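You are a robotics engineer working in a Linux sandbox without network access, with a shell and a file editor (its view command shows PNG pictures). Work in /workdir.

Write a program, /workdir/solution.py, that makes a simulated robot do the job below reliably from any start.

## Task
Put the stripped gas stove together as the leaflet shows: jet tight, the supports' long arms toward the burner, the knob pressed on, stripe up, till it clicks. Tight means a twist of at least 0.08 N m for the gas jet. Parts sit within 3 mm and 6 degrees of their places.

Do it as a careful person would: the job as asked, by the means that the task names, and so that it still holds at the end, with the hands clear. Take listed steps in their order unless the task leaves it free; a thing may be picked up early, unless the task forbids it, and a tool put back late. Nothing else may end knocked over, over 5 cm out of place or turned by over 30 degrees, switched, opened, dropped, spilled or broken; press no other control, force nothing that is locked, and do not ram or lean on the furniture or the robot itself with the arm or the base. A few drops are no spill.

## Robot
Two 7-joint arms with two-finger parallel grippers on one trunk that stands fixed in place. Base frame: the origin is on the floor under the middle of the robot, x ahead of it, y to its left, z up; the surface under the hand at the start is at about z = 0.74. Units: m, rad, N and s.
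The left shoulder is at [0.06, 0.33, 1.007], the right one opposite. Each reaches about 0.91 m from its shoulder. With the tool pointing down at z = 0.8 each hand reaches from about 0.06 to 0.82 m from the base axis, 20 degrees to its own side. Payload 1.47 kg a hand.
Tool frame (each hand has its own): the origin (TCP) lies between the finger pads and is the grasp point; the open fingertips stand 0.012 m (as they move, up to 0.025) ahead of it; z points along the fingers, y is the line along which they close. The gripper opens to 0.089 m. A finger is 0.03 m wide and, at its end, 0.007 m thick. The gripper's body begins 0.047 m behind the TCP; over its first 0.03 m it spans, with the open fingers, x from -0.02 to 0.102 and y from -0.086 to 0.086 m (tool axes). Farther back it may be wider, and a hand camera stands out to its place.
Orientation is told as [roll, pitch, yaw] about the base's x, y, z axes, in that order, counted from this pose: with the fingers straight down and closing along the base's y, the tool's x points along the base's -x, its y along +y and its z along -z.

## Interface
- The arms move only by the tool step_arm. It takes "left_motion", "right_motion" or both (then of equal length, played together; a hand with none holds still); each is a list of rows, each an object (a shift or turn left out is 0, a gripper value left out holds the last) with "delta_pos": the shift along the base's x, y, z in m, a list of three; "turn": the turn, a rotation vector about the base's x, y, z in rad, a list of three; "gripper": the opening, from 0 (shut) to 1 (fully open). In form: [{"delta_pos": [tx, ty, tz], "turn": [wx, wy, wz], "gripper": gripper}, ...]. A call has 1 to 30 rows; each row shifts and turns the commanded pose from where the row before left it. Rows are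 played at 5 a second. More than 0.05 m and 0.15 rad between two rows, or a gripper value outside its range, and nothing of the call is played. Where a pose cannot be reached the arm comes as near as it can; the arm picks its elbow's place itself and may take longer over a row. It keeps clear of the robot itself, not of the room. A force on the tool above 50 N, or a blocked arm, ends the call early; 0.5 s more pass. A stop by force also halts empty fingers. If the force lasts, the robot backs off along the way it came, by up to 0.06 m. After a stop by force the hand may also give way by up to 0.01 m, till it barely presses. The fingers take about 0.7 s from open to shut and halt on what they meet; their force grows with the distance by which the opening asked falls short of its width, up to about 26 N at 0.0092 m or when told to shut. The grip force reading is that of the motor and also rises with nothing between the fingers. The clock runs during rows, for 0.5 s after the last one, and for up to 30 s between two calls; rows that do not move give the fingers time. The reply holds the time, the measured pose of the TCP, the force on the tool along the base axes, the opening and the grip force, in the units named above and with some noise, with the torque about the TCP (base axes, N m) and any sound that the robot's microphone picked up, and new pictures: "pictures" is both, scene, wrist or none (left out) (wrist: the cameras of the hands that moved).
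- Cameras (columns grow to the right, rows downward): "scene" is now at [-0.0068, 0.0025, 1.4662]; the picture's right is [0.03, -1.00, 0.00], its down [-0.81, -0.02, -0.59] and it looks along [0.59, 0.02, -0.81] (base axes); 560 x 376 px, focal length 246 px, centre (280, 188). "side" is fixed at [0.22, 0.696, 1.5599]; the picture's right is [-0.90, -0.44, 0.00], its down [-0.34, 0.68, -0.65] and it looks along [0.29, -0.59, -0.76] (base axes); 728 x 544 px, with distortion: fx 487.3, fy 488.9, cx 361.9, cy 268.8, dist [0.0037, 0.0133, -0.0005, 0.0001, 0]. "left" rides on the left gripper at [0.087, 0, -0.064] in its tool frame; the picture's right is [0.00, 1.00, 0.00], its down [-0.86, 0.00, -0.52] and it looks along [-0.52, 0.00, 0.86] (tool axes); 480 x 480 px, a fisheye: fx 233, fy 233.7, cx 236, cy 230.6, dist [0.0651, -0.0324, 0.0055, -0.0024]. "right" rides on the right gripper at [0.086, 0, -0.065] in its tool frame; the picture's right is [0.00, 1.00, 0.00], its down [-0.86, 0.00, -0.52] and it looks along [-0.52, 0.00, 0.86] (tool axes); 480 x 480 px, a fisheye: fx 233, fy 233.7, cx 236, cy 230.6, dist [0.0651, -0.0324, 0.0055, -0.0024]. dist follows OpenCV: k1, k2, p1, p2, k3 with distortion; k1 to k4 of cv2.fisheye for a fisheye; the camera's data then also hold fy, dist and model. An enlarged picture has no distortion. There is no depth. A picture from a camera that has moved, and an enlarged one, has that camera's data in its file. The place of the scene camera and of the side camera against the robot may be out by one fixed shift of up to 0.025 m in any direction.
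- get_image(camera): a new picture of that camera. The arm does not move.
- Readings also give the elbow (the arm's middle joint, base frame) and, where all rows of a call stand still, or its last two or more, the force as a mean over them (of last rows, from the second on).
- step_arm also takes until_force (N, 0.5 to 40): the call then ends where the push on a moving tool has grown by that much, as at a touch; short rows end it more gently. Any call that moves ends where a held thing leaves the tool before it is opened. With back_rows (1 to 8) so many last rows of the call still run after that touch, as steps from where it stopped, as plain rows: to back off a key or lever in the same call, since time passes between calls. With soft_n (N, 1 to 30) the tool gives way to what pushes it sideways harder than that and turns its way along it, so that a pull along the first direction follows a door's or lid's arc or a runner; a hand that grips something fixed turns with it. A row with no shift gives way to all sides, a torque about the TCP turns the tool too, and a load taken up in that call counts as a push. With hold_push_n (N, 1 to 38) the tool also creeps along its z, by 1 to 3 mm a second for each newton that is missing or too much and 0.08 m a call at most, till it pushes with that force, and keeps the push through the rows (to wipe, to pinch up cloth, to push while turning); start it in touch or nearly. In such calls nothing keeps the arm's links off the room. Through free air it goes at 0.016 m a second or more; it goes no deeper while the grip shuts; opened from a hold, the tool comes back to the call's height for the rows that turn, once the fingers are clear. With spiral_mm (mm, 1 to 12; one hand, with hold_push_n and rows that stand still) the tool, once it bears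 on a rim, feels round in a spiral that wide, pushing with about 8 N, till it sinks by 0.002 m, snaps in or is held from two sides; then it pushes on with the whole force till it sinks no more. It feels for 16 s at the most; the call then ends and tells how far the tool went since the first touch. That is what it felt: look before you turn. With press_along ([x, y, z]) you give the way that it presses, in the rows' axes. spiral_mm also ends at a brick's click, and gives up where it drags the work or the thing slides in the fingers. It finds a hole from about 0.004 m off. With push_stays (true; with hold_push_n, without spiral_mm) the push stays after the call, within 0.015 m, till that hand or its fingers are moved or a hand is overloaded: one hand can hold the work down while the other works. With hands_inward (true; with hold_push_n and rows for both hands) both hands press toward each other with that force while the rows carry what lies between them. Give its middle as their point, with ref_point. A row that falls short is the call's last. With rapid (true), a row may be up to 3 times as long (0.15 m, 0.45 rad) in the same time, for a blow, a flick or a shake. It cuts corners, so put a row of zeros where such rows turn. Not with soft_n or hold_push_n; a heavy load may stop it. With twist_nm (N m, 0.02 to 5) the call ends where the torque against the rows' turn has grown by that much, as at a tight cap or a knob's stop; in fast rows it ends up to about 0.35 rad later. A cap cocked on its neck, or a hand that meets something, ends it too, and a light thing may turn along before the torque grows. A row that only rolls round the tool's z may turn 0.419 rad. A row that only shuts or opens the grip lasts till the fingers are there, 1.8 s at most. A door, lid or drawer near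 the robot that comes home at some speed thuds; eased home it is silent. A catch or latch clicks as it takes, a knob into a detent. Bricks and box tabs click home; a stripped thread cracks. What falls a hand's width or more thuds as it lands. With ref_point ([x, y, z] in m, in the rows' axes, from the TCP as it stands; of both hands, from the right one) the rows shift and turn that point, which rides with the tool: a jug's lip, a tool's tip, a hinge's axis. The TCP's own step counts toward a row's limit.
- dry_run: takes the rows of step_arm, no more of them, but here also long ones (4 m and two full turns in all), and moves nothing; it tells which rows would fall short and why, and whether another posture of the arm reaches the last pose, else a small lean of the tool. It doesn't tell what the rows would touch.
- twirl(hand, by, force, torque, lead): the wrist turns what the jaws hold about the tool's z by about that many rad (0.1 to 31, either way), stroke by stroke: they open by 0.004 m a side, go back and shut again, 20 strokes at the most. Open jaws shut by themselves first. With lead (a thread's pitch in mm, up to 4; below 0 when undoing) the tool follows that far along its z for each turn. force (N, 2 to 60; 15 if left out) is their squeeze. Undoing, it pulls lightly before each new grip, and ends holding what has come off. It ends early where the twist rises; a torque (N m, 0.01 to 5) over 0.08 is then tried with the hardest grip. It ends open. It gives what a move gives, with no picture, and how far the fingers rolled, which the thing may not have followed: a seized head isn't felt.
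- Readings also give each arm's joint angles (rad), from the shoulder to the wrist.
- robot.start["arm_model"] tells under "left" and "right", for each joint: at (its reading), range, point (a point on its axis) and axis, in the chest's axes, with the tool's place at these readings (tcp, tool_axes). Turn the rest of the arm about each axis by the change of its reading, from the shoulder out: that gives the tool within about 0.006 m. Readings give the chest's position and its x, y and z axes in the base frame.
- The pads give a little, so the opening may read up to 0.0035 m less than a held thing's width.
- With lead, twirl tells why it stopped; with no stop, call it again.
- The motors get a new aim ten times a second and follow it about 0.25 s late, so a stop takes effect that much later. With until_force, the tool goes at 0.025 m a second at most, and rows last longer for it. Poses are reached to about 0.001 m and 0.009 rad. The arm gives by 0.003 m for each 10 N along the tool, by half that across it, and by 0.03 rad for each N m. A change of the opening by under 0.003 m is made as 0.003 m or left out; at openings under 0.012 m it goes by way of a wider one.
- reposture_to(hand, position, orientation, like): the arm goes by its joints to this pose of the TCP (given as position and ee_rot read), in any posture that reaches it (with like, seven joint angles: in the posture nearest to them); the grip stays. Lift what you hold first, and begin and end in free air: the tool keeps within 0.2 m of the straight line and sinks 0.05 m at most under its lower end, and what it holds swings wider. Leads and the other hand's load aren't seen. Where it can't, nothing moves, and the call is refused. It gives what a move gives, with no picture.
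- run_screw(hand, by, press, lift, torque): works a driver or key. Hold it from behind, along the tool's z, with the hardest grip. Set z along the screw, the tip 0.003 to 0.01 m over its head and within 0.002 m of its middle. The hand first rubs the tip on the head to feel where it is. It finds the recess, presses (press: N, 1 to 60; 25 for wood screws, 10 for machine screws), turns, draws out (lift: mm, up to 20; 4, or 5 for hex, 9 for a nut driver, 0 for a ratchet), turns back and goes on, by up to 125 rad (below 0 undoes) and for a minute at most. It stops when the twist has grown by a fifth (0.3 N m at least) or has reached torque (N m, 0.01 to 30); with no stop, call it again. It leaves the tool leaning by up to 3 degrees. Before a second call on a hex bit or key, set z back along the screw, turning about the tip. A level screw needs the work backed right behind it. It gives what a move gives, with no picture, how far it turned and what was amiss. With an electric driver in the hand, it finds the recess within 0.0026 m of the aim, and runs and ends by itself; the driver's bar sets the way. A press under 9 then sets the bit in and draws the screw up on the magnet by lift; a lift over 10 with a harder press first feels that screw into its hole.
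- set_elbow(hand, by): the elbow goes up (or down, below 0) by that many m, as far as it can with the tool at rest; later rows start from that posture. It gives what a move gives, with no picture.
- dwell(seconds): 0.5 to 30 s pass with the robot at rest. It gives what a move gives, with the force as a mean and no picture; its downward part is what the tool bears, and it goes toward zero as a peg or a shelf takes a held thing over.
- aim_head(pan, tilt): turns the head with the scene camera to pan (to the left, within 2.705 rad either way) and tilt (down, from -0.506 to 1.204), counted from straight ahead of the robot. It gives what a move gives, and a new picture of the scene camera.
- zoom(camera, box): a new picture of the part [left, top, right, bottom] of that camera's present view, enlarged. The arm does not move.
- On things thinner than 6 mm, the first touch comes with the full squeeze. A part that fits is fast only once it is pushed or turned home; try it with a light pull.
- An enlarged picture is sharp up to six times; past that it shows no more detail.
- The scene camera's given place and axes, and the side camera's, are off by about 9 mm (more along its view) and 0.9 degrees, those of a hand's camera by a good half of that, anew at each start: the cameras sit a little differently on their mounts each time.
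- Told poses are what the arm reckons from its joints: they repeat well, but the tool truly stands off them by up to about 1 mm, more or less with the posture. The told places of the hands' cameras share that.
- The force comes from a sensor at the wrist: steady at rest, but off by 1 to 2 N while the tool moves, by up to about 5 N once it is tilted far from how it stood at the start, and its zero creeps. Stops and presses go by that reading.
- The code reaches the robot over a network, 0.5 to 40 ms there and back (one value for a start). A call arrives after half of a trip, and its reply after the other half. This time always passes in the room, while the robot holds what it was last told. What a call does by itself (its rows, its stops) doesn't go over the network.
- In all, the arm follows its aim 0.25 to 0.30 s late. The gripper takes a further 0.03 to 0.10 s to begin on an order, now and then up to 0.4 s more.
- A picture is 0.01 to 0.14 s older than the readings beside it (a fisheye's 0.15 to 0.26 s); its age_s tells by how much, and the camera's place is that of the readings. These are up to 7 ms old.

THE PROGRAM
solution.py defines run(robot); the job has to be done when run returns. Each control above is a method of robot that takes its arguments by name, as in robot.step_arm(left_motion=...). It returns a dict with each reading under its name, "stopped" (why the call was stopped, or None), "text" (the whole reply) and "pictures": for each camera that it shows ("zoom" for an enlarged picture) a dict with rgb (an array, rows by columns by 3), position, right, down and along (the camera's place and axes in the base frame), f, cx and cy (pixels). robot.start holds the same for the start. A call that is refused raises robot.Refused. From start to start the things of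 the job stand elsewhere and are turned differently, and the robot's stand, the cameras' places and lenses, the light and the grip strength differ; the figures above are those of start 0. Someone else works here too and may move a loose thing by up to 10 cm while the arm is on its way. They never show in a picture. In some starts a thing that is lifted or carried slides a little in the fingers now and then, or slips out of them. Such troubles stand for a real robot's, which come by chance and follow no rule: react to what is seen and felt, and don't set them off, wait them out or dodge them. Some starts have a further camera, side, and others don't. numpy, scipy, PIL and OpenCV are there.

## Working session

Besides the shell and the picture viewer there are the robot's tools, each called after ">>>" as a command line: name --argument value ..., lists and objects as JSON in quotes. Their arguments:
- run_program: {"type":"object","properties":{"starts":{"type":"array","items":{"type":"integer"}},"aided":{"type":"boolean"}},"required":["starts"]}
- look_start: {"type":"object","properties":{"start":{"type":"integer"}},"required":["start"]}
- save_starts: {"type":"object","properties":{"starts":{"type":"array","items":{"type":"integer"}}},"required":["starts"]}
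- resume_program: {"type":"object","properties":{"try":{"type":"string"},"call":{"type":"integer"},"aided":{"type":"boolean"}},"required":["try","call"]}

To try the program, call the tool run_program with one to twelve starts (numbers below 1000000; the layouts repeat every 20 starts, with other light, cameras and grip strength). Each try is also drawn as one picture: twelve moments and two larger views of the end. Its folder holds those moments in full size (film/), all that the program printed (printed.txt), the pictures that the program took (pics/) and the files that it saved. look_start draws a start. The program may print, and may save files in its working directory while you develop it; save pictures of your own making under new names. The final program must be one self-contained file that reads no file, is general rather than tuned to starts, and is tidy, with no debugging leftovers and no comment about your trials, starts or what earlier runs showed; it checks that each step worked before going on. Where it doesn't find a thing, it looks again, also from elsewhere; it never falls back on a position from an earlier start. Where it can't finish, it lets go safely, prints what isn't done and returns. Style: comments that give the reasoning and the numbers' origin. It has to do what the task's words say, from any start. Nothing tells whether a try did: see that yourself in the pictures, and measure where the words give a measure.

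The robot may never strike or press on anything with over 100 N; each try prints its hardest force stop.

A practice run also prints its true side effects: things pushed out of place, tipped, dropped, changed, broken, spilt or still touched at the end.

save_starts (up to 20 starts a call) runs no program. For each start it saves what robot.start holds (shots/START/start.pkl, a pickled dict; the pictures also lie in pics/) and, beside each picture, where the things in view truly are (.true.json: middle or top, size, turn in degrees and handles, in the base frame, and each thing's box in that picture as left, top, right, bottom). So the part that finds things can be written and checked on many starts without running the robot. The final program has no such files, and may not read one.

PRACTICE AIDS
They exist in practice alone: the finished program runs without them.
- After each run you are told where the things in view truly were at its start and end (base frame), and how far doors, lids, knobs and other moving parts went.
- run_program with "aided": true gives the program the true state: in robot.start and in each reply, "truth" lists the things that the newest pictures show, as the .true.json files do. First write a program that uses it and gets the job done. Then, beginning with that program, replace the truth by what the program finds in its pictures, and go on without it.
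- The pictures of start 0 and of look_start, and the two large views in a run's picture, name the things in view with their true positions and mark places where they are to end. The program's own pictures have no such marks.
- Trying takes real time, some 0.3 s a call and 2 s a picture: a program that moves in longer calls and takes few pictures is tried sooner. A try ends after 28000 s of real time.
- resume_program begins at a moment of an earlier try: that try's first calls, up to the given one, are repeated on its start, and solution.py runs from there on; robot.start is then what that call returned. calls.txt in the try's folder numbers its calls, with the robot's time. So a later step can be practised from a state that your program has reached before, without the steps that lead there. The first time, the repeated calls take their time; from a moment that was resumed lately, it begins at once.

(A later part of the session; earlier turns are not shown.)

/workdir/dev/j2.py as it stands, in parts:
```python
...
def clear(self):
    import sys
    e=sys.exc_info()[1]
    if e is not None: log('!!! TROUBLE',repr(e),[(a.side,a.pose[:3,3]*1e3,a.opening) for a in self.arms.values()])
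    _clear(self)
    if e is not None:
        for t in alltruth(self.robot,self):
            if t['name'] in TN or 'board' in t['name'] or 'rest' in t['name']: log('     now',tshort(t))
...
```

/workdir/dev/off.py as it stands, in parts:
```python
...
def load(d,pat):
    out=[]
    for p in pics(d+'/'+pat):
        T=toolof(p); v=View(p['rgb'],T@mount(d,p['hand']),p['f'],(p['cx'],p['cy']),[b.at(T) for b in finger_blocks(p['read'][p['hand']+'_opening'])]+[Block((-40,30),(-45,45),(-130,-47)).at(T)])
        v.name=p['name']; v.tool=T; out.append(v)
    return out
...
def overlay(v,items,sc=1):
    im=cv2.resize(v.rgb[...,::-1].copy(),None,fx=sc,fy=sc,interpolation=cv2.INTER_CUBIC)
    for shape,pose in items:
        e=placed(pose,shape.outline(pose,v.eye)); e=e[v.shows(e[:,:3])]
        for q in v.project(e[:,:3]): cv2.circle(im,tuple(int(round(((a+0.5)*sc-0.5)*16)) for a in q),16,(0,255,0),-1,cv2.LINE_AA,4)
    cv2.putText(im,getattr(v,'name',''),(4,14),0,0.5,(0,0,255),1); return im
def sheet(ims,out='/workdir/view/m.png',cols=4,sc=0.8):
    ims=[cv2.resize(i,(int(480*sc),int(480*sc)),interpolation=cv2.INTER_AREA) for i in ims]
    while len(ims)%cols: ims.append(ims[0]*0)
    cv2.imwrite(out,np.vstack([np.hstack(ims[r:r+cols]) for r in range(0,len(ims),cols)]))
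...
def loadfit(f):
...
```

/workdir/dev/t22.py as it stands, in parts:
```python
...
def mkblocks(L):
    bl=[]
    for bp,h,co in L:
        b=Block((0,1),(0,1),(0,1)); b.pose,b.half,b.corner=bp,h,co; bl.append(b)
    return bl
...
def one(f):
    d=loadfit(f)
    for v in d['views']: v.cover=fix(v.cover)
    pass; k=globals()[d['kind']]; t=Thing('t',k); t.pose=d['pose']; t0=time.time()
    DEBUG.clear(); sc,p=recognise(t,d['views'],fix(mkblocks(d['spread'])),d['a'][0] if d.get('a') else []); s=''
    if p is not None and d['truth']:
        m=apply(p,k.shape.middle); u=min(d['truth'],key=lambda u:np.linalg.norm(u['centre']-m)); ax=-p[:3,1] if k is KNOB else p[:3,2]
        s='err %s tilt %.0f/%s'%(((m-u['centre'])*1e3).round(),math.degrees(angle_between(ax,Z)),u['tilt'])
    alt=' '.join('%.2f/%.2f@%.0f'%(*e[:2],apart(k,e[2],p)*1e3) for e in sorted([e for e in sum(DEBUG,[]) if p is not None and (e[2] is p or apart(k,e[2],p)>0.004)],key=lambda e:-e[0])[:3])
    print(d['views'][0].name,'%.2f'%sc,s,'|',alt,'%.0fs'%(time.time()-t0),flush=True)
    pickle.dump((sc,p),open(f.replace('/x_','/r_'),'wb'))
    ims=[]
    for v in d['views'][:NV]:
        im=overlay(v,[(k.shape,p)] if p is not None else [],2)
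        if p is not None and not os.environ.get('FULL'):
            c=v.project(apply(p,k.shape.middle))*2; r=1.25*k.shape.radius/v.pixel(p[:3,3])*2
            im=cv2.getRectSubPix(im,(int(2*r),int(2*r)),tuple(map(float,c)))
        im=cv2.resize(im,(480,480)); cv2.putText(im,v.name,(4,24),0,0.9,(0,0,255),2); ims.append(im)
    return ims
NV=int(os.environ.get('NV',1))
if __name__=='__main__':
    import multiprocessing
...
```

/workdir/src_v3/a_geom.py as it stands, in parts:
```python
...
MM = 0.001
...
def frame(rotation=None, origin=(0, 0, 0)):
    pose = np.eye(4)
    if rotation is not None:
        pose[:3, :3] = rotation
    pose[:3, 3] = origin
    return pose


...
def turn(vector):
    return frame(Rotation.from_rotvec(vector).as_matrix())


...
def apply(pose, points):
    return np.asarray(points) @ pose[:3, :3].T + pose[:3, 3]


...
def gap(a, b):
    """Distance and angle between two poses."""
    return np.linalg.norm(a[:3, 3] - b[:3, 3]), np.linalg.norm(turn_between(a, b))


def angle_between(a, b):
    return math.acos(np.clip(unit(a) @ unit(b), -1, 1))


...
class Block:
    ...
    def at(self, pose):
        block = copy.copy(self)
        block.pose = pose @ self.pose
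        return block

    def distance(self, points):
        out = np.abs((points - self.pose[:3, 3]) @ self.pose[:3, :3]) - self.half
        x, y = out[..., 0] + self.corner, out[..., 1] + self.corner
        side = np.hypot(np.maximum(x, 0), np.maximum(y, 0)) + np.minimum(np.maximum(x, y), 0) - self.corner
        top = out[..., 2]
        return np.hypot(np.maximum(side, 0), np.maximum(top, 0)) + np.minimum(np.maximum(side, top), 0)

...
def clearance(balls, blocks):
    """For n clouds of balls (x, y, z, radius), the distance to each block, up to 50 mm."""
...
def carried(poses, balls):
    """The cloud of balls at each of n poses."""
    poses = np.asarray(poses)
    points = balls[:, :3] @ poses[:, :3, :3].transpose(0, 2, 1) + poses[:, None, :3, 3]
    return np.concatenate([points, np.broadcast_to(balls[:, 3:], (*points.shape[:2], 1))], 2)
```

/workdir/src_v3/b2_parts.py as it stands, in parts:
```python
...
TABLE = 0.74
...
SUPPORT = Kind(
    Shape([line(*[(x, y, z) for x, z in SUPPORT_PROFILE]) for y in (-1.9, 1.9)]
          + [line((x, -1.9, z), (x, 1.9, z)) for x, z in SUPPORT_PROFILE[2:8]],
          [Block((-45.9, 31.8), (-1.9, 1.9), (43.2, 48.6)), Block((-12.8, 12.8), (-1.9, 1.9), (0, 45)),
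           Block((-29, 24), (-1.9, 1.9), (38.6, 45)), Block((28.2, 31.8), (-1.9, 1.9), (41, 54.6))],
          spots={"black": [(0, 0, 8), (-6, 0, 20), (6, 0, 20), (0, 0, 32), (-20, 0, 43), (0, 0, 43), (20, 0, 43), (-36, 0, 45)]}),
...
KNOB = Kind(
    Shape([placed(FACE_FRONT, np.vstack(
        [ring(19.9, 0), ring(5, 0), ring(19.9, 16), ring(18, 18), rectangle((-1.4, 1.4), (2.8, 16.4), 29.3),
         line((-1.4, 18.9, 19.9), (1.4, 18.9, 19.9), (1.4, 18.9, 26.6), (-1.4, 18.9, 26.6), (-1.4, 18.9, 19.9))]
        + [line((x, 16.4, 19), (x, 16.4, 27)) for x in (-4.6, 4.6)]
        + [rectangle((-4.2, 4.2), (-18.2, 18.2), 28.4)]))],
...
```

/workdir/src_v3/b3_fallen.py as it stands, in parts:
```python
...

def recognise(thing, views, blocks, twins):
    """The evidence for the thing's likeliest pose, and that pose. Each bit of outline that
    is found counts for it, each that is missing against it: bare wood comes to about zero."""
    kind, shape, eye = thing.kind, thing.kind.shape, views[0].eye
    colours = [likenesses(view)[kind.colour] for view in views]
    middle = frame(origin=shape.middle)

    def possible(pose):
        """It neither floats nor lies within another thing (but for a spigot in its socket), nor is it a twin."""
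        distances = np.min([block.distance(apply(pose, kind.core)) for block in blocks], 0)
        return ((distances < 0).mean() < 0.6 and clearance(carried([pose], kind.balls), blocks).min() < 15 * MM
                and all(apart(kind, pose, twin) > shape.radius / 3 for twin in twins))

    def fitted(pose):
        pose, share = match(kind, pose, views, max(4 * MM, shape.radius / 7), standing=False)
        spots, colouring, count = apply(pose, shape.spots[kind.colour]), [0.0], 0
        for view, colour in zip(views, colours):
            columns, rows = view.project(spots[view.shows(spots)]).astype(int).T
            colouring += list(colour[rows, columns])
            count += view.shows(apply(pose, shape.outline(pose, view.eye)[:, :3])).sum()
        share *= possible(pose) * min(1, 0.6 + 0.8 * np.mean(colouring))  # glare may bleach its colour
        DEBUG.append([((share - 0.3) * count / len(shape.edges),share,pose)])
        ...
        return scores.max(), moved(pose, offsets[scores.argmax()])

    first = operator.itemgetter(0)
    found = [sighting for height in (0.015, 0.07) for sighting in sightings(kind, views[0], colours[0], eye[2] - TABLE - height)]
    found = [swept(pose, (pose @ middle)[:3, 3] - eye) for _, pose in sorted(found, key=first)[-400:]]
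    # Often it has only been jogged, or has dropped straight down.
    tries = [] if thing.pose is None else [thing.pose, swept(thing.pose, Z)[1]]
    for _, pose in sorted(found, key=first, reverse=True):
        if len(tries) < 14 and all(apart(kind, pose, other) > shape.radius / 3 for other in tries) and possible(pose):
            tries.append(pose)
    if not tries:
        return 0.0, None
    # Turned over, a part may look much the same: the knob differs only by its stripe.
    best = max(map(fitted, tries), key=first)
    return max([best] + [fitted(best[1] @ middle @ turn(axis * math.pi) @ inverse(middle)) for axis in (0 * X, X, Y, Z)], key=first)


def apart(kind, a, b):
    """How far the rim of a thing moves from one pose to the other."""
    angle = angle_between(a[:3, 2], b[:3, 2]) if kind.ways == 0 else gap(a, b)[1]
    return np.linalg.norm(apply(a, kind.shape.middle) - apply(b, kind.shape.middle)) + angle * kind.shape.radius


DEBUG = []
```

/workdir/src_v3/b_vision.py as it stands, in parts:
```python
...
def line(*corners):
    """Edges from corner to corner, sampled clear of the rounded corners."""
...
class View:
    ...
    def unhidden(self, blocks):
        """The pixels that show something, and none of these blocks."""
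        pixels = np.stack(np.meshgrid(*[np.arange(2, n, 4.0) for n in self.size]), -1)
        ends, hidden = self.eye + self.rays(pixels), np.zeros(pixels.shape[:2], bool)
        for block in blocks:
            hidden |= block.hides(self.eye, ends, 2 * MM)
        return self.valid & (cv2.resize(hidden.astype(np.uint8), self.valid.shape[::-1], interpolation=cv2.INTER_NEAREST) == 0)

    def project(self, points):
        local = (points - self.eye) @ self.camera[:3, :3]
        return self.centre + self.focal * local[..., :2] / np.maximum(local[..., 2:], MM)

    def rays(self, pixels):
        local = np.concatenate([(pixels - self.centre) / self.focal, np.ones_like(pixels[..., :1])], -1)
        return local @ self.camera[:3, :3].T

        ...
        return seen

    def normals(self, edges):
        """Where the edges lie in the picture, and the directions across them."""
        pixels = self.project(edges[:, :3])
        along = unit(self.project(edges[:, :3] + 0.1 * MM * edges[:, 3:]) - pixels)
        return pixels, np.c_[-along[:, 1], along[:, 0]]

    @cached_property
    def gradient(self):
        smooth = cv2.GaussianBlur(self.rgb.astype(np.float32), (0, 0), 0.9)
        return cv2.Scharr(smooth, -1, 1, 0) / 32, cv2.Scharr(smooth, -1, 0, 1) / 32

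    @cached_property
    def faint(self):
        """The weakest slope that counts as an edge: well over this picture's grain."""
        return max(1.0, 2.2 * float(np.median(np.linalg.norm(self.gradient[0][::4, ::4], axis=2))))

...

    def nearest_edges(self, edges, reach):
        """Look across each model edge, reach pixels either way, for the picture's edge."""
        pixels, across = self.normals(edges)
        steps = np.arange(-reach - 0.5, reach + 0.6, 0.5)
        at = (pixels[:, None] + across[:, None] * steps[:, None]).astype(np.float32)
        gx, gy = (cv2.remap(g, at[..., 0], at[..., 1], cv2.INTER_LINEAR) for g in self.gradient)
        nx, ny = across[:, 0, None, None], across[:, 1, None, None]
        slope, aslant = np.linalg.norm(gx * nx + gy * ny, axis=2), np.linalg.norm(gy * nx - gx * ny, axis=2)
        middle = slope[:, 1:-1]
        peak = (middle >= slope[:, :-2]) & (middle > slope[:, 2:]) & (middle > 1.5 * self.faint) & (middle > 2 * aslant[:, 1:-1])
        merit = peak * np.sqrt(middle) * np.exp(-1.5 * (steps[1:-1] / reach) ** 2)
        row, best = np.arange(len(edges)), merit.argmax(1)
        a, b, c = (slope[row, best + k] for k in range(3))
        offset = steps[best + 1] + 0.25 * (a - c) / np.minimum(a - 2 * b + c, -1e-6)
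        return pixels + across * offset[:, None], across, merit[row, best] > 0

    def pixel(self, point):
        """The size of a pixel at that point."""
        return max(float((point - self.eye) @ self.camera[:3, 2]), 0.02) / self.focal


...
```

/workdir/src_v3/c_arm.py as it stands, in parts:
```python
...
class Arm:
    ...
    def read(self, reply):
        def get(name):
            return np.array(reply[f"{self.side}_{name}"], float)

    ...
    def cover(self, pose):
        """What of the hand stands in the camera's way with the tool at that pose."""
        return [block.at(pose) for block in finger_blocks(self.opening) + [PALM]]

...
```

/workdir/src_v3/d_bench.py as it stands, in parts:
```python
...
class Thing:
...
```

```bash
cd /workdir; export OMP_NUM_THREADS=1; python3 - <<'E'
p='/workdir/src/b_vision.py'; s=open(p).read()
old=s[s.index('    @cached_property\n    def edge_distance'):s.index('    def nearest_edges')]
new='''    def edge_pixels(self):
        """Where the picture has edges, and the bearing across them in twelfths of a half turn."""
        gx, gy = self.gradient
        strongest = (gx * gx + gy * gy).argmax(2)[..., None]
        gx, gy = (np.take_along_axis(g, strongest, 2)[..., 0] for g in (gx, gy))
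        found = cv2.Canny((16 * gx).astype(np.int16), (16 * gy).astype(np.int16),
                          16 * self.faint, 32 * self.faint, L2gradient=True) > 0
        return found, np.arctan2(gy, gx) * 12 / math.pi

    @cached_property
    def edge_distance(self):
        """For each of 12 directions, every pixel's distance to the nearest edge that faces that way."""
        found, bearing = self.edge_pixels()
        return np.array([cv2.distanceTransform(1 - (found & (np.abs((bearing - k + 6) % 12 - 6) < 1.3)).astype(np.uint8),
                                               cv2.DIST_L2, 3) for k in range(12)])

    def forget(self, blocks, longest):
        """Leave out these blocks, and all straight edges that are longer than so many pixels."""
        keep = self.unhidden(blocks).astype(np.uint8)
        found = cv2.dilate(self.edge_pixels()[0].astype(np.uint8), np.ones((2, 2), np.uint8))
        lines = cv2.HoughLinesP(found, 1, math.pi / 720, int(0.8 * longest), minLineLength=longest, maxLineGap=3)
        for x0, y0, x1, y1 in () if lines is None else lines[:, 0]:
            cv2.line(keep, (x0, y0), (x1, y1), 0, 3)
        self.valid = keep > 0
        self.gradient = [g * keep[..., None] for g in self.gradient]

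'''
s=s.replace(old,new); open(p,'w').write(s)
E
cat > dev/t29.py <<'E'
exec(open('/workdir/dev/t22.py').read().split('def one')[0])
ims=[]
for f in sys.argv[1:]:
    d=loadfit(f); k=globals()[d['kind']]; twins=d['a'][0] if d.get('a') else []
    for v in d['views'][:1]:
        e0=v.edge_pixels()[0]; t0=time.time()
        v.forget(v.cover[:9]+[b.at(p) for p in twins for b in k.blocks],2.2*k.shape.radius*v.focal/(v.eye[2]-TABLE-0.06)); print(time.time()-t0)
        e1=v.edge_pixels()[0]; im=v.rgb[...,::-1].copy(); im[e0]=(0,0,255); im[e1]=(0,255,0); ims.append(im)
sheet(ims,cols=3,sc=1)
E
python3 dev/t29.py runs/029_start5009/x_067_SUPPORT.pkl runs/029_start5009/x_086_SUPPORT.pkl runs/029_start5009/x_090_SUPPORT.pkl runs/029_start5008/x_060_SUPPORT.pkl runs/029_start5008/x_093_SUPPORT.pkl $(ls runs/029_start1018/x_*JET* | head -2 | tail -1)
```

```text
0.05853271484375
0.057469844818115234
0.058830976486206055
0.06283926963806152
0.054708003997802734
0.0391535758972168
```

View /workdir/view/m.png

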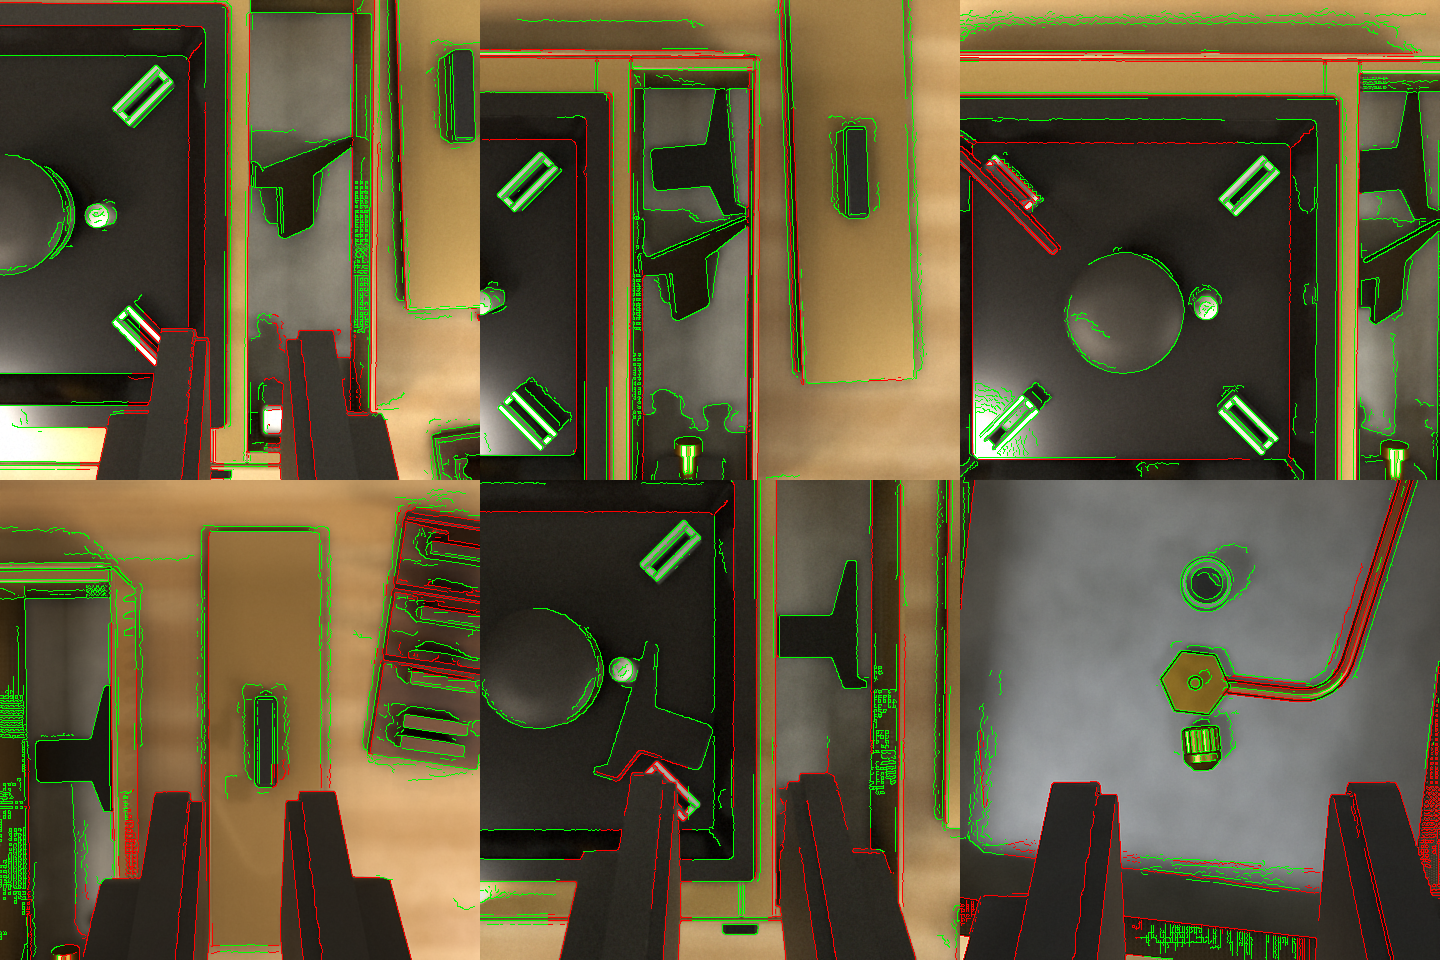

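```bash
cd /workdir; export OMP_NUM_THREADS=1; python3 - <<'E'
p='/workdir/src/b_vision.py'; s=open(p).read()
old=s[s.index('        found = cv2.dilate(self.edge_pixels()'):s.index('        self.valid = keep > 0')]
new='''        found, bearing = self.edge_pixels()
        rows, columns = np.nonzero(found)
        for angle in np.arange(720) * math.pi / 720:
            along = np.abs((bearing[rows, columns] - angle * 12 / math.pi + 6) % 12 - 6) < 1
            x, y = columns[along], rows[along]
            lanes, at = x * math.cos(angle) + y * math.sin(angle), y * math.cos(angle) - x * math.sin(angle)
            for offset in (0, 1):
                lane = np.floor((lanes + offset) / 2)
                order = np.lexsort((at, lane))
                runs = np.cumsum(np.r_[0, (np.diff(at[order]) > 6) | (np.diff(lane[order]) != 0)])[:len(order)]
                long = order[np.bincount(runs)[runs] > longest * max(abs(math.cos(angle)), abs(math.sin(angle)))]
                straight[y[long], x[long]] = 1
        keep &= 1 - cv2.dilate(straight, np.ones((5, 5), np.uint8))
'''
s=s.replace(old,new).replace("        keep = self.unhidden(blocks).astype(np.uint8)\n","        keep, straight = self.unhidden(blocks).astype(np.uint8), np.zeros(self.valid.shape, np.uint8)\n"); open(p,'w').write(s)
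E
python3 dev/t29.py runs/029_start5009/x_067_SUPPORT.pkl runs/029_start5009/x_086_SUPPORT.pkl runs/029_start5009/x_090_SUPPORT.pkl runs/029_start5008/x_060_SUPPORT.pkl runs/029_start5008/x_093_SUPPORT.pkl $(ls runs/029_start1018/x_*JET* | head -2 | tail -1)
```

```text
0.4020497798919678
0.3858296871185303
0.3916659355163574
0.4730660915374756
0.3344697952270508
0.3298313617706299
```

View /workdir/view/m.png

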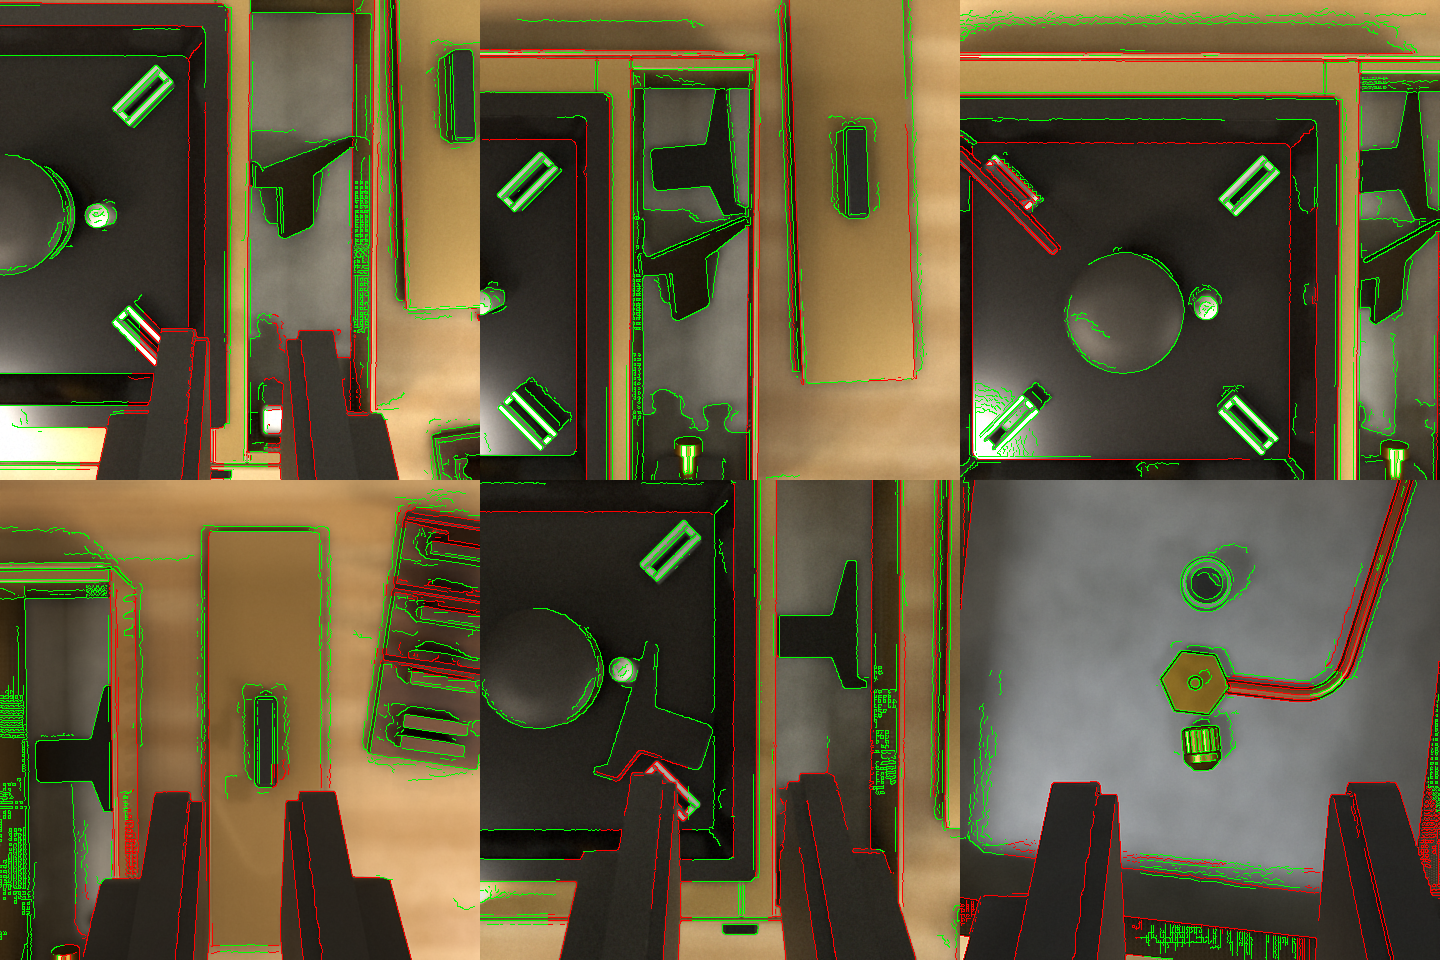

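```bash
cd /workdir; export OMP_NUM_THREADS=1; python3 - <<'E'
p='/workdir/src/b_vision.py'; s=open(p).read()
old=s[s.index('    def forget'):s.index('    def nearest_edges')]
new='''    def forget(self, blocks, longest):
        """Leave out these blocks, and all straight edges that are longer than so many pixels."""
        keep = self.unhidden(blocks).astype(np.uint8)
        found = cv2.dilate(self.edge_pixels()[0].astype(np.uint8), np.ones((2, 2), np.uint8))
        lines = cv2.HoughLinesP(found, 1, math.pi / 720, int(0.8 * longest), minLineLength=longest, maxLineGap=3)
        for x0, y0, x1, y1 in () if lines is None else lines[:, 0]:
            cv2.line(keep, (x0, y0), (x1, y1), 0, 3)
        self.valid = keep > 0

'''
s=s.replace(old,new).replace("        return found, np.arctan2(gy, gx)","        return found & self.valid, np.arctan2(gy, gx)"); open(p,'w').write(s)
E
python3 dev/t29.py runs/029_start5009/x_067_SUPPORT.pkl runs/029_start5009/x_086_SUPPORT.pkl runs/029_start5009/x_090_SUPPORT.pkl runs/029_start5008/x_060_SUPPORT.pkl runs/029_start5008/x_093_SUPPORT.pkl $(ls runs/029_start1018/x_*JET* | head -2 | tail -1); ls runs/*/x_*.pkl | wc -l
```

```text
0.053389549255371094
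0.05050039291381836
0.05517768859863281
0.05546092987060547
0.048998117446899414
0.0343477725982666
199
```

View /workdir/view/m.png

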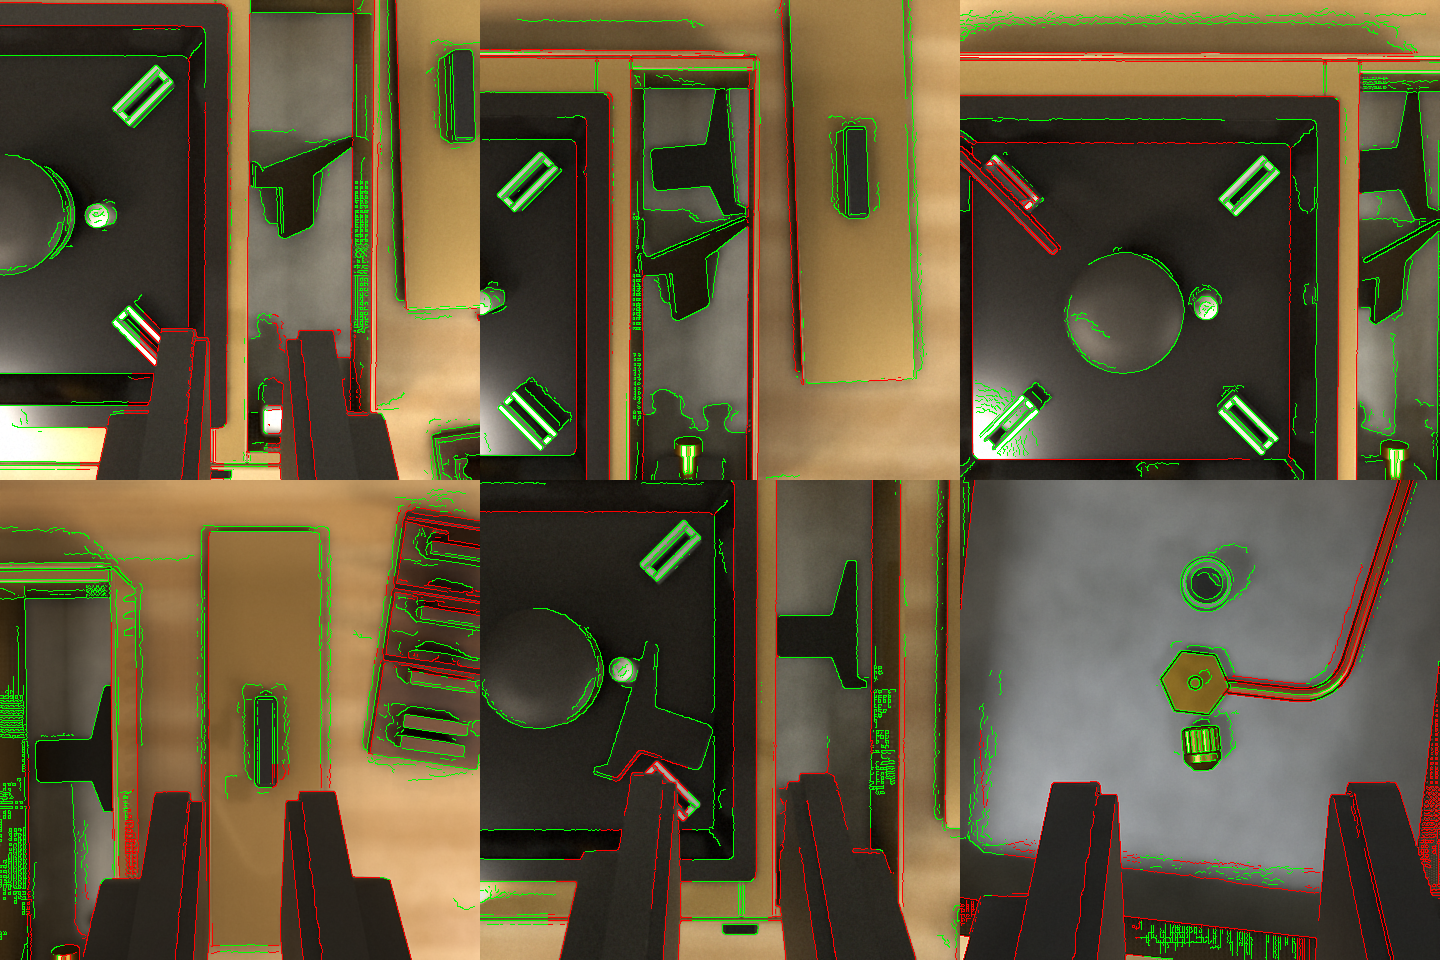

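```bash
cd /workdir; export OMP_NUM_THREADS=1; python3 - <<'E'
p='/workdir/src/b3_fallen.py'; s=open(p).read()
s=s.replace('''    middle = frame(origin=shape.middle)

    def possible(pose):
        """It neither floats nor lies within another thing (but for a spigot in its socket), nor is it a twin."""
        distances = np.min([block.distance(apply(pose, kind.core)) for block in blocks], 0)
        return ((distances < 0).mean() < 0.6 and clearance(carried([pose], kind.balls), blocks).min() < 15 * MM
                and all(apart(kind, pose, twin) > shape.radius / 3 for twin in twins))
''','''    middle = frame(origin=shape.middle)
    for view in views:
        view.forget(ignored, 2.2 * shape.radius * view.focal / (view.eye[2] - TABLE - 0.06))

    def possible(pose):
        """It neither floats nor lies within another thing (but for a spigot in its socket)."""
        distances = np.min([block.distance(apply(pose, kind.core)) for block in blocks], 0)
        return (distances < 0).mean() < 0.6 and clearance(carried([pose], kind.balls), blocks).min() < 15 * MM
''').replace("def recognise(thing, views, blocks, twins):","def recognise(thing, views, blocks, ignored):")
s=s.replace("view.forget(ignored,","view.forget(view.cover[:9] + ignored,")
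s=s.replace('''        if len(tries) < 14 and all(apart(kind, pose, other) > shape.radius / 3 for other in tries) and possible(pose):
''','''        near = sum(gap(pose @ middle, other @ middle)[0] < shape.radius for other in tries)
        if len(tries) < 16 and near < 7 and all(apart(kind, pose, other) > shape.radius / 3 for other in tries) and possible(pose):
''')
open(p,'w').write(s)
E
cat > dev/t30.py <<'E'
"offline: recognise on saved examinations, with a verdict"
exec(open('/workdir/dev/t22.py').read().split('def one')[0])
def one(f):
    d=loadfit(f); k=globals()[d['kind']]; t=Thing('t',k); t.pose=d['pose']; t0=time.time(); twins=d['a'][0] if d.get('a') else []
    blocks=mkblocks(d['spread'])
    if twins and isinstance(twins[0],np.ndarray): ign=[b.at(p) for p in twins for b in k.blocks]
    else: ign=[b for b in blocks if k is SUPPORT and any(np.allclose(b.half,c.half) for c in k.blocks)]
    DEBUG.clear(); sc,p=recognise(t,d['views'],blocks,ign); s=''
    v=d['views'][0]; c=v.rays(v.size/2.); c=v.eye+c*(0.77-v.eye[2])/c[2]
    T=[u for u in d['truth'] if not any(b.distance(np.array(u['centre']))<0.004 for b in ign)]
    off=min([np.abs(u['centre']-c)[:2].max() for u in T]+[9])*1e3; verdict='-'
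    if p is not None and d['truth']:
        m=apply(p,k.shape.middle); u=min(T or d['truth'],key=lambda u:np.linalg.norm(u['centre']-m)); ax=-p[:3,1] if k is KNOB else p[:3,2]
        tl=math.degrees(angle_between(ax,Z)); e=np.linalg.norm(m-u['centre'])*1e3
        ok=e<8 and abs(tl-u['tilt'])<12; verdict='ok' if ok else 'WRONG' if e<25 else 'GHOST'
        s='err %s tilt %.0f/%s'%(((m-u['centre'])*1e3).round(),tl,u['tilt'])
    alt=' '.join('%.2f/%.2f@%.0f'%(*e[:2],apart(k,e[2],p)*1e3) for e in sorted([e for e in sum(DEBUG,[]) if p is not None and (e[2] is p or apart(k,e[2],p)>0.004)],key=lambda e:-e[0])[:2])
    print(f[5:].replace('_start',':').replace('.pkl',''),'%.2f'%sc,verdict,'off %.0f'%off,s,'|',alt,'%.0fs'%(time.time()-t0),flush=True)
    pickle.dump((sc,p),open(f.replace('/x_','/r_'),'wb'))
if __name__=='__main__':
    import multiprocessing
    fs=[f for a in sys.argv[1:] for f in sorted(glob.glob(a))]
    with multiprocessing.get_context('fork').Pool(2) as P: P.map(one,fs,1)
E
ls runs/*/x_*.pkl | cut -d/ -f2 | sort | uniq -c; (python3 dev/t30.py 'runs/029_start5009/x_*' 'runs/029_start5008/x_*' > view/rec1.txt 2>&1 &) ; sleep 420; sort view/rec1.txt
```

```text
      9 025_start200
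     60 026_start211
      9 027_start211
      2 028_start1010
      1 028_start12
      7 028_start2011
     12 029_start1018
     16 029_start5002
     16 029_start5005
     20 029_start5008
     40 029_start5009
      7 029_start5016
029:5009/x_042_CAP 1.10 ok off 6 err [ 0.  0. -2.] tilt 1/0 | 1.10/0.98@0 0.90/0.64@101 11s
029:5009/x_051_SUPPORT 0.61 WRONG off 26 err [ 0. -1. -2.] tilt 72/60 | 0.61/0.68@0 0.46/0.58@11 32s
029:5009/x_056_SUPPORT 0.95 ok off 73 err [-1. -1. -1.] tilt 90/90 | 0.95/0.80@0 0.64/0.64@11 29s
029:5009/x_058_SUPPORT 1.20 ok off 2 err [0. 0. 1.] tilt 88/90 | 1.20/0.80@0 1.03/0.76@13 32s
029:5009/x_062_SUPPORT 1.24 ok off 15 err [-0. -0.  0.] tilt 87/87 | 1.24/0.82@0 0.69/0.62@162 35s
029:5009/x_067_SUPPORT 0.14 GHOST off 36 err [53. 79. 31.] tilt 155/64 | 0.14/0.44@0 0.11/0.36@164 28s
029:5009/x_068_SUPPORT 0.14 GHOST off 91 err [-104.   11.  -28.] tilt 55/64 | 0.14/0.42@0 0.11/0.41@32 28s
029:5009/x_069_SUPPORT 0.25 GHOST off 159 err [-63.  55.  19.] tilt 176/64 | 0.25/0.58@0 0.14/0.40@161 26s
029:5009/x_070_SUPPORT 0.12 GHOST off 99 err [77. 94. 10.] tilt 163/64 | 0.12/0.48@0 0.10/0.49@37 25s
029:5009/x_071_SUPPORT 0.25 GHOST off 163 err [67. 69. 20.] tilt 130/64 | 0.25/0.63@0 0.11/0.37@129 26s
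029:5009/x_072_SUPPORT 0.30 GHOST off 158 err [-107.  -27.   21.] tilt 109/64 | 0.30/0.51@0 0.28/0.46@174 27s
029:5009/x_074_SUPPORT 0.13 GHOST off 150 err [ -11. -136.  -39.] tilt 115/64 | 0.13/0.40@0 0.10/0.38@10 29s
029:5009/x_076_SUPPORT 0.19 GHOST off 150 err [ -70. -116.  -39.] tilt 118/64 | 0.19/0.45@0 0.11/0.40@160 28s
029:5009/x_086_SUPPORT 0.22 GHOST off 17 err [20. 16. -5.] tilt 150/65 | 0.22/0.46@0 0.18/0.41@162 26s
029:5009/x_087_SUPPORT 0.15 GHOST off 139 err [-14. -91.   2.] tilt 81/90 | 0.15/0.39@0 0.13/0.47@178 31s
029:5009/x_088_SUPPORT 0.28 GHOST off 111 err [-117.   79.   71.] tilt 129/65 | 0.28/0.46@0 0.16/0.40@159 30s
029:5009/x_089_SUPPORT 0.34 GHOST off 86 err [188.  64. -18.] tilt 92/90 | 0.34/0.63@0 0.33/0.55@144 27s
029:5009/x_090_SUPPORT 0.24 GHOST off 114 err [-2. 73. 73.] tilt 170/90 | 0.24/0.43@0 0.11/0.36@160 27s
029:5009/x_094_SUPPORT 0.22 GHOST off 10 err [-26. -39.  -2.] tilt 108/64 | 0.22/0.45@0 0.22/0.41@158 33s
029:5009/x_098_SUPPORT 0.40 WRONG off 41 err [  2.   7. -13.] tilt 84/64 | 0.40/0.53@0 0.35/0.47@155 31s
029:5009/x_099_SUPPORT 0.02 GHOST off 169 err [ -38. -174.   21.] tilt 129/64 | 0.02/0.31@0 -0.04/0.25@300 31s
029:5009/x_100_SUPPORT 0.29 GHOST off 152 err [-149.  -22.   -3.] tilt 86/64 | 0.29/0.44@0 0.24/0.40@7 31s
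029:5009/x_104_SUPPORT 0.17 GHOST off 64 err [-189.  -49.   11.] tilt 157/64 | 0.17/0.40@0 0.15/0.38@150 30s
029:5009/x_105_SUPPORT -0.04 GHOST off 170 err [ -79. -162.  -42.] tilt 37/64 | -0.04/0.27@0 -0.07/0.26@161 31s
029:5009/x_106_SUPPORT 0.03 GHOST off 86 err [-190.  -40.   11.] tilt 158/64 | 0.03/0.34@0 0.01/0.31@5 32s
029:5009/x_107_SUPPORT 0.18 GHOST off 63 err [-90.  55.   9.] tilt 139/65 | 0.18/0.56@0 0.10/0.50@25 25s
029:5009/x_108_SUPPORT -0.00 GHOST off 295 err [-201.  -54.   -2.] tilt 157/64 | -0.00/0.00@0 -0.00/0.00@38 31s
029:5009/x_109_SUPPORT 0.25 GHOST off 166 err [-91. -28.   3.] tilt 155/65 | 0.25/0.70@0 0.22/0.57@46 27s
```

```bash
cd /workdir; pkill -f t30.py; grep -h "now gas jet" runs/029_start1018/log.txt runs/028_start1010/log.txt| tail -8; grep -h "JET" runs/029_start1018/log.txt | cut -c1-200 | tail -8; grep -h "now spark" runs/028_start2011/log.txt | head -5; grep -n "JET\|IGNITER" runs/026_start211/log.txt | tail -5 | cut -c1-200
```

```text
[189 231]      now gas jet[0.417, 0.148, 0.77] y-85.0 t90 z[0.759, 0.781]
[213 261]      now gas jet[0.417, 0.148, 0.77] y-85.0 t90 z[0.759, 0.781]
[352 443]      now gas jet[0.417, 0.148, 0.77] y-85.0 t90 z[0.759, 0.781]
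[439 620]      now gas jet[0.417, 0.148, 0.77] y-85.0 t90 z[0.759, 0.781]
[463 660]      now gas jet[0.417, 0.148, 0.77] y-85.0 t90 z[0.759, 0.781]
[485 695]      now gas jet[0.417, 0.148, 0.77] y-85.0 t90 z[0.759, 0.781]
[114 121]      now gas jet[0.42, 0.396, 0.757] y-73.0 t0 z[0.748, 0.766]
[290 503]      now gas jet[0.587, 0.112, 0.779] y175.0 t0 z[0.77, 0.788]
[52 50]  fit 011_JET 0.92 (324.3 429.4 748.0 | -0.0 0.0 0.0) d [ 0.21  0.04 -0.02] T [0.325, 0.429, 0.757] y-95.0 t0 z0.748
[98 100]  fit 024_JET 0.89 (324.1 429.4 748.0 | -0.0 0.0 -0.2) d [-0.18 -0.03  0.03] T [0.325, 0.429, 0.757] y-95.0 t0 z0.748
[102 104]  fit 025_JET 0.87 (324.2 429.7 748.0 | 0.0 0.0 -0.2) d [0.08 0.3  0.02] T [0.325, 0.429, 0.757] y-95.0 t0 z0.748
[137 140]  examine 027_JET 1.54 (445.9 150.2 789.7 | 172.8 -46.2 0.1) 7s [([0.446, 0.15, 0.783], 0)]
[146 178]  fit 028_JET 0.82 (446.1 150.1 789.2 | 173.8 -46.1 -0.9) d [ 0.17 -0.12  0.08] T [0.446, 0.15, 0.783] y-46.0 t0 z0.774
[184 220]  examine 030_JET 1.00 (410.6 147.5 774.0 | -150.6 -4.7 -88.5) 8s [([0.417, 0.148, 0.77], 90)]
[208 249]  examine 032_JET 0.90 (410.6 147.6 772.2 | -149.2 -1.2 -96.4) 8s [([0.417, 0.148, 0.77], 90)]
[232 278]  examine 034_JET 1.08 (425.2 149.1 769.9 | 4.2 -90.0 3.3) 11s [([0.417, 0.148, 0.77], 90)]
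[102 112]      now spark igniter[0.269, 0.496, 0.78] y-88.0 t0 z[0.748, 0.813]
[196 350]      now spark igniter[0.388, 0.287, 0.794] y-143.0 t0 z[0.762, 0.827]
[359 587]      now spark igniter[0.39, 0.224, 0.794] y139.0 t0 z[0.762, 0.827]
[409 663]      now spark igniter[0.39, 0.224, 0.794] y139.0 t0 z[0.762, 0.827]
[499 797]      now spark igniter[0.39, 0.224, 0.794] y139.0 t0 z[0.762, 0.827]
24:[47 52]  fit 006_IGNITER 0.76 (269.9 495.5 748.0 | 0.0 -0.0 0.0) d [ 0.12 -0.07 -0.01] T [0.269, 0.495, 0.78] y-88.0 t0 z0.748
25:[48 52]  fit 007_JET 0.97 (267.8 545.5 748.0 | -0.0 0.0 -0.0) d [-0.15  0.13  0.  ] T [0.267, 0.545, 0.757] y-88.0 t0 z0.748
```

```bash
cd /workdir; export OMP_NUM_THREADS=1; ls runs/029_start1018/o_03* runs/029_start1018/o_028*; cat > dev/t31.py <<'E'
exec(open('/workdir/dev/t22.py').read().split('def one')[0])
ims=[]
for f in sys.argv[1:]:
    d=loadfit(f); k=globals()[d['kind']]; p=pickle.load(open(f.replace('/x_','/r_'),'rb'))[1] if os.path.exists(f.replace('/x_','/r_')) else None
    v=d['views'][0]; c=v.rays(v.size/2.); c=v.eye+c*(0.77-v.eye[2])/c[2]
    u=min(d['truth'],key=lambda u:np.linalg.norm(u['centre']-c))
    for v in d['views']:
        im=overlay(v,[(k.shape,p)] if p is not None and not os.environ.get('BARE') else [],2)
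        c=v.project(np.array(u['centre']))*2; r=1.5*k.shape.radius/v.pixel(np.array(u['centre']))*2
        im=cv2.resize(cv2.getRectSubPix(im,(int(2*r),int(2*r)),tuple(map(float,c))),(480,480),interpolation=cv2.INTER_CUBIC); cv2.putText(im,v.name,(4,24),0,0.9,(0,0,255),2); ims.append(im)
sheet(ims,cols=int(os.environ.get('COLS',6)),sc=float(os.environ.get('SC',0.5)))
E
BARE=1 python3 dev/t31.py runs/029_start1018/x_*JET*
```

```text
runs/029_start1018/o_028_JET_0.jpg
runs/029_start1018/o_028_JET_1.jpg
runs/029_start1018/o_031_STOVE_0.jpg
runs/029_start1018/o_031_STOVE_1.jpg
runs/029_start1018/o_033_STOVE_0.jpg
runs/029_start1018/o_033_STOVE_1.jpg
runs/029_start1018/o_035_STOVE_0.jpg
runs/029_start1018/o_035_STOVE_1.jpg
runs/029_start1018/o_036_IGNITER_0.jpg
runs/029_start1018/o_036_IGNITER_1.jpg
runs/029_start1018/o_037_IGNITER_0.jpg
runs/029_start1018/o_038_IGNITER_0.jpg
runs/029_start1018/o_038_IGNITER_1.jpg
runs/029_start1018/o_039_IGNITER_0.jpg
runs/029_start1018/o_039_IGNITER_1.jpg
```

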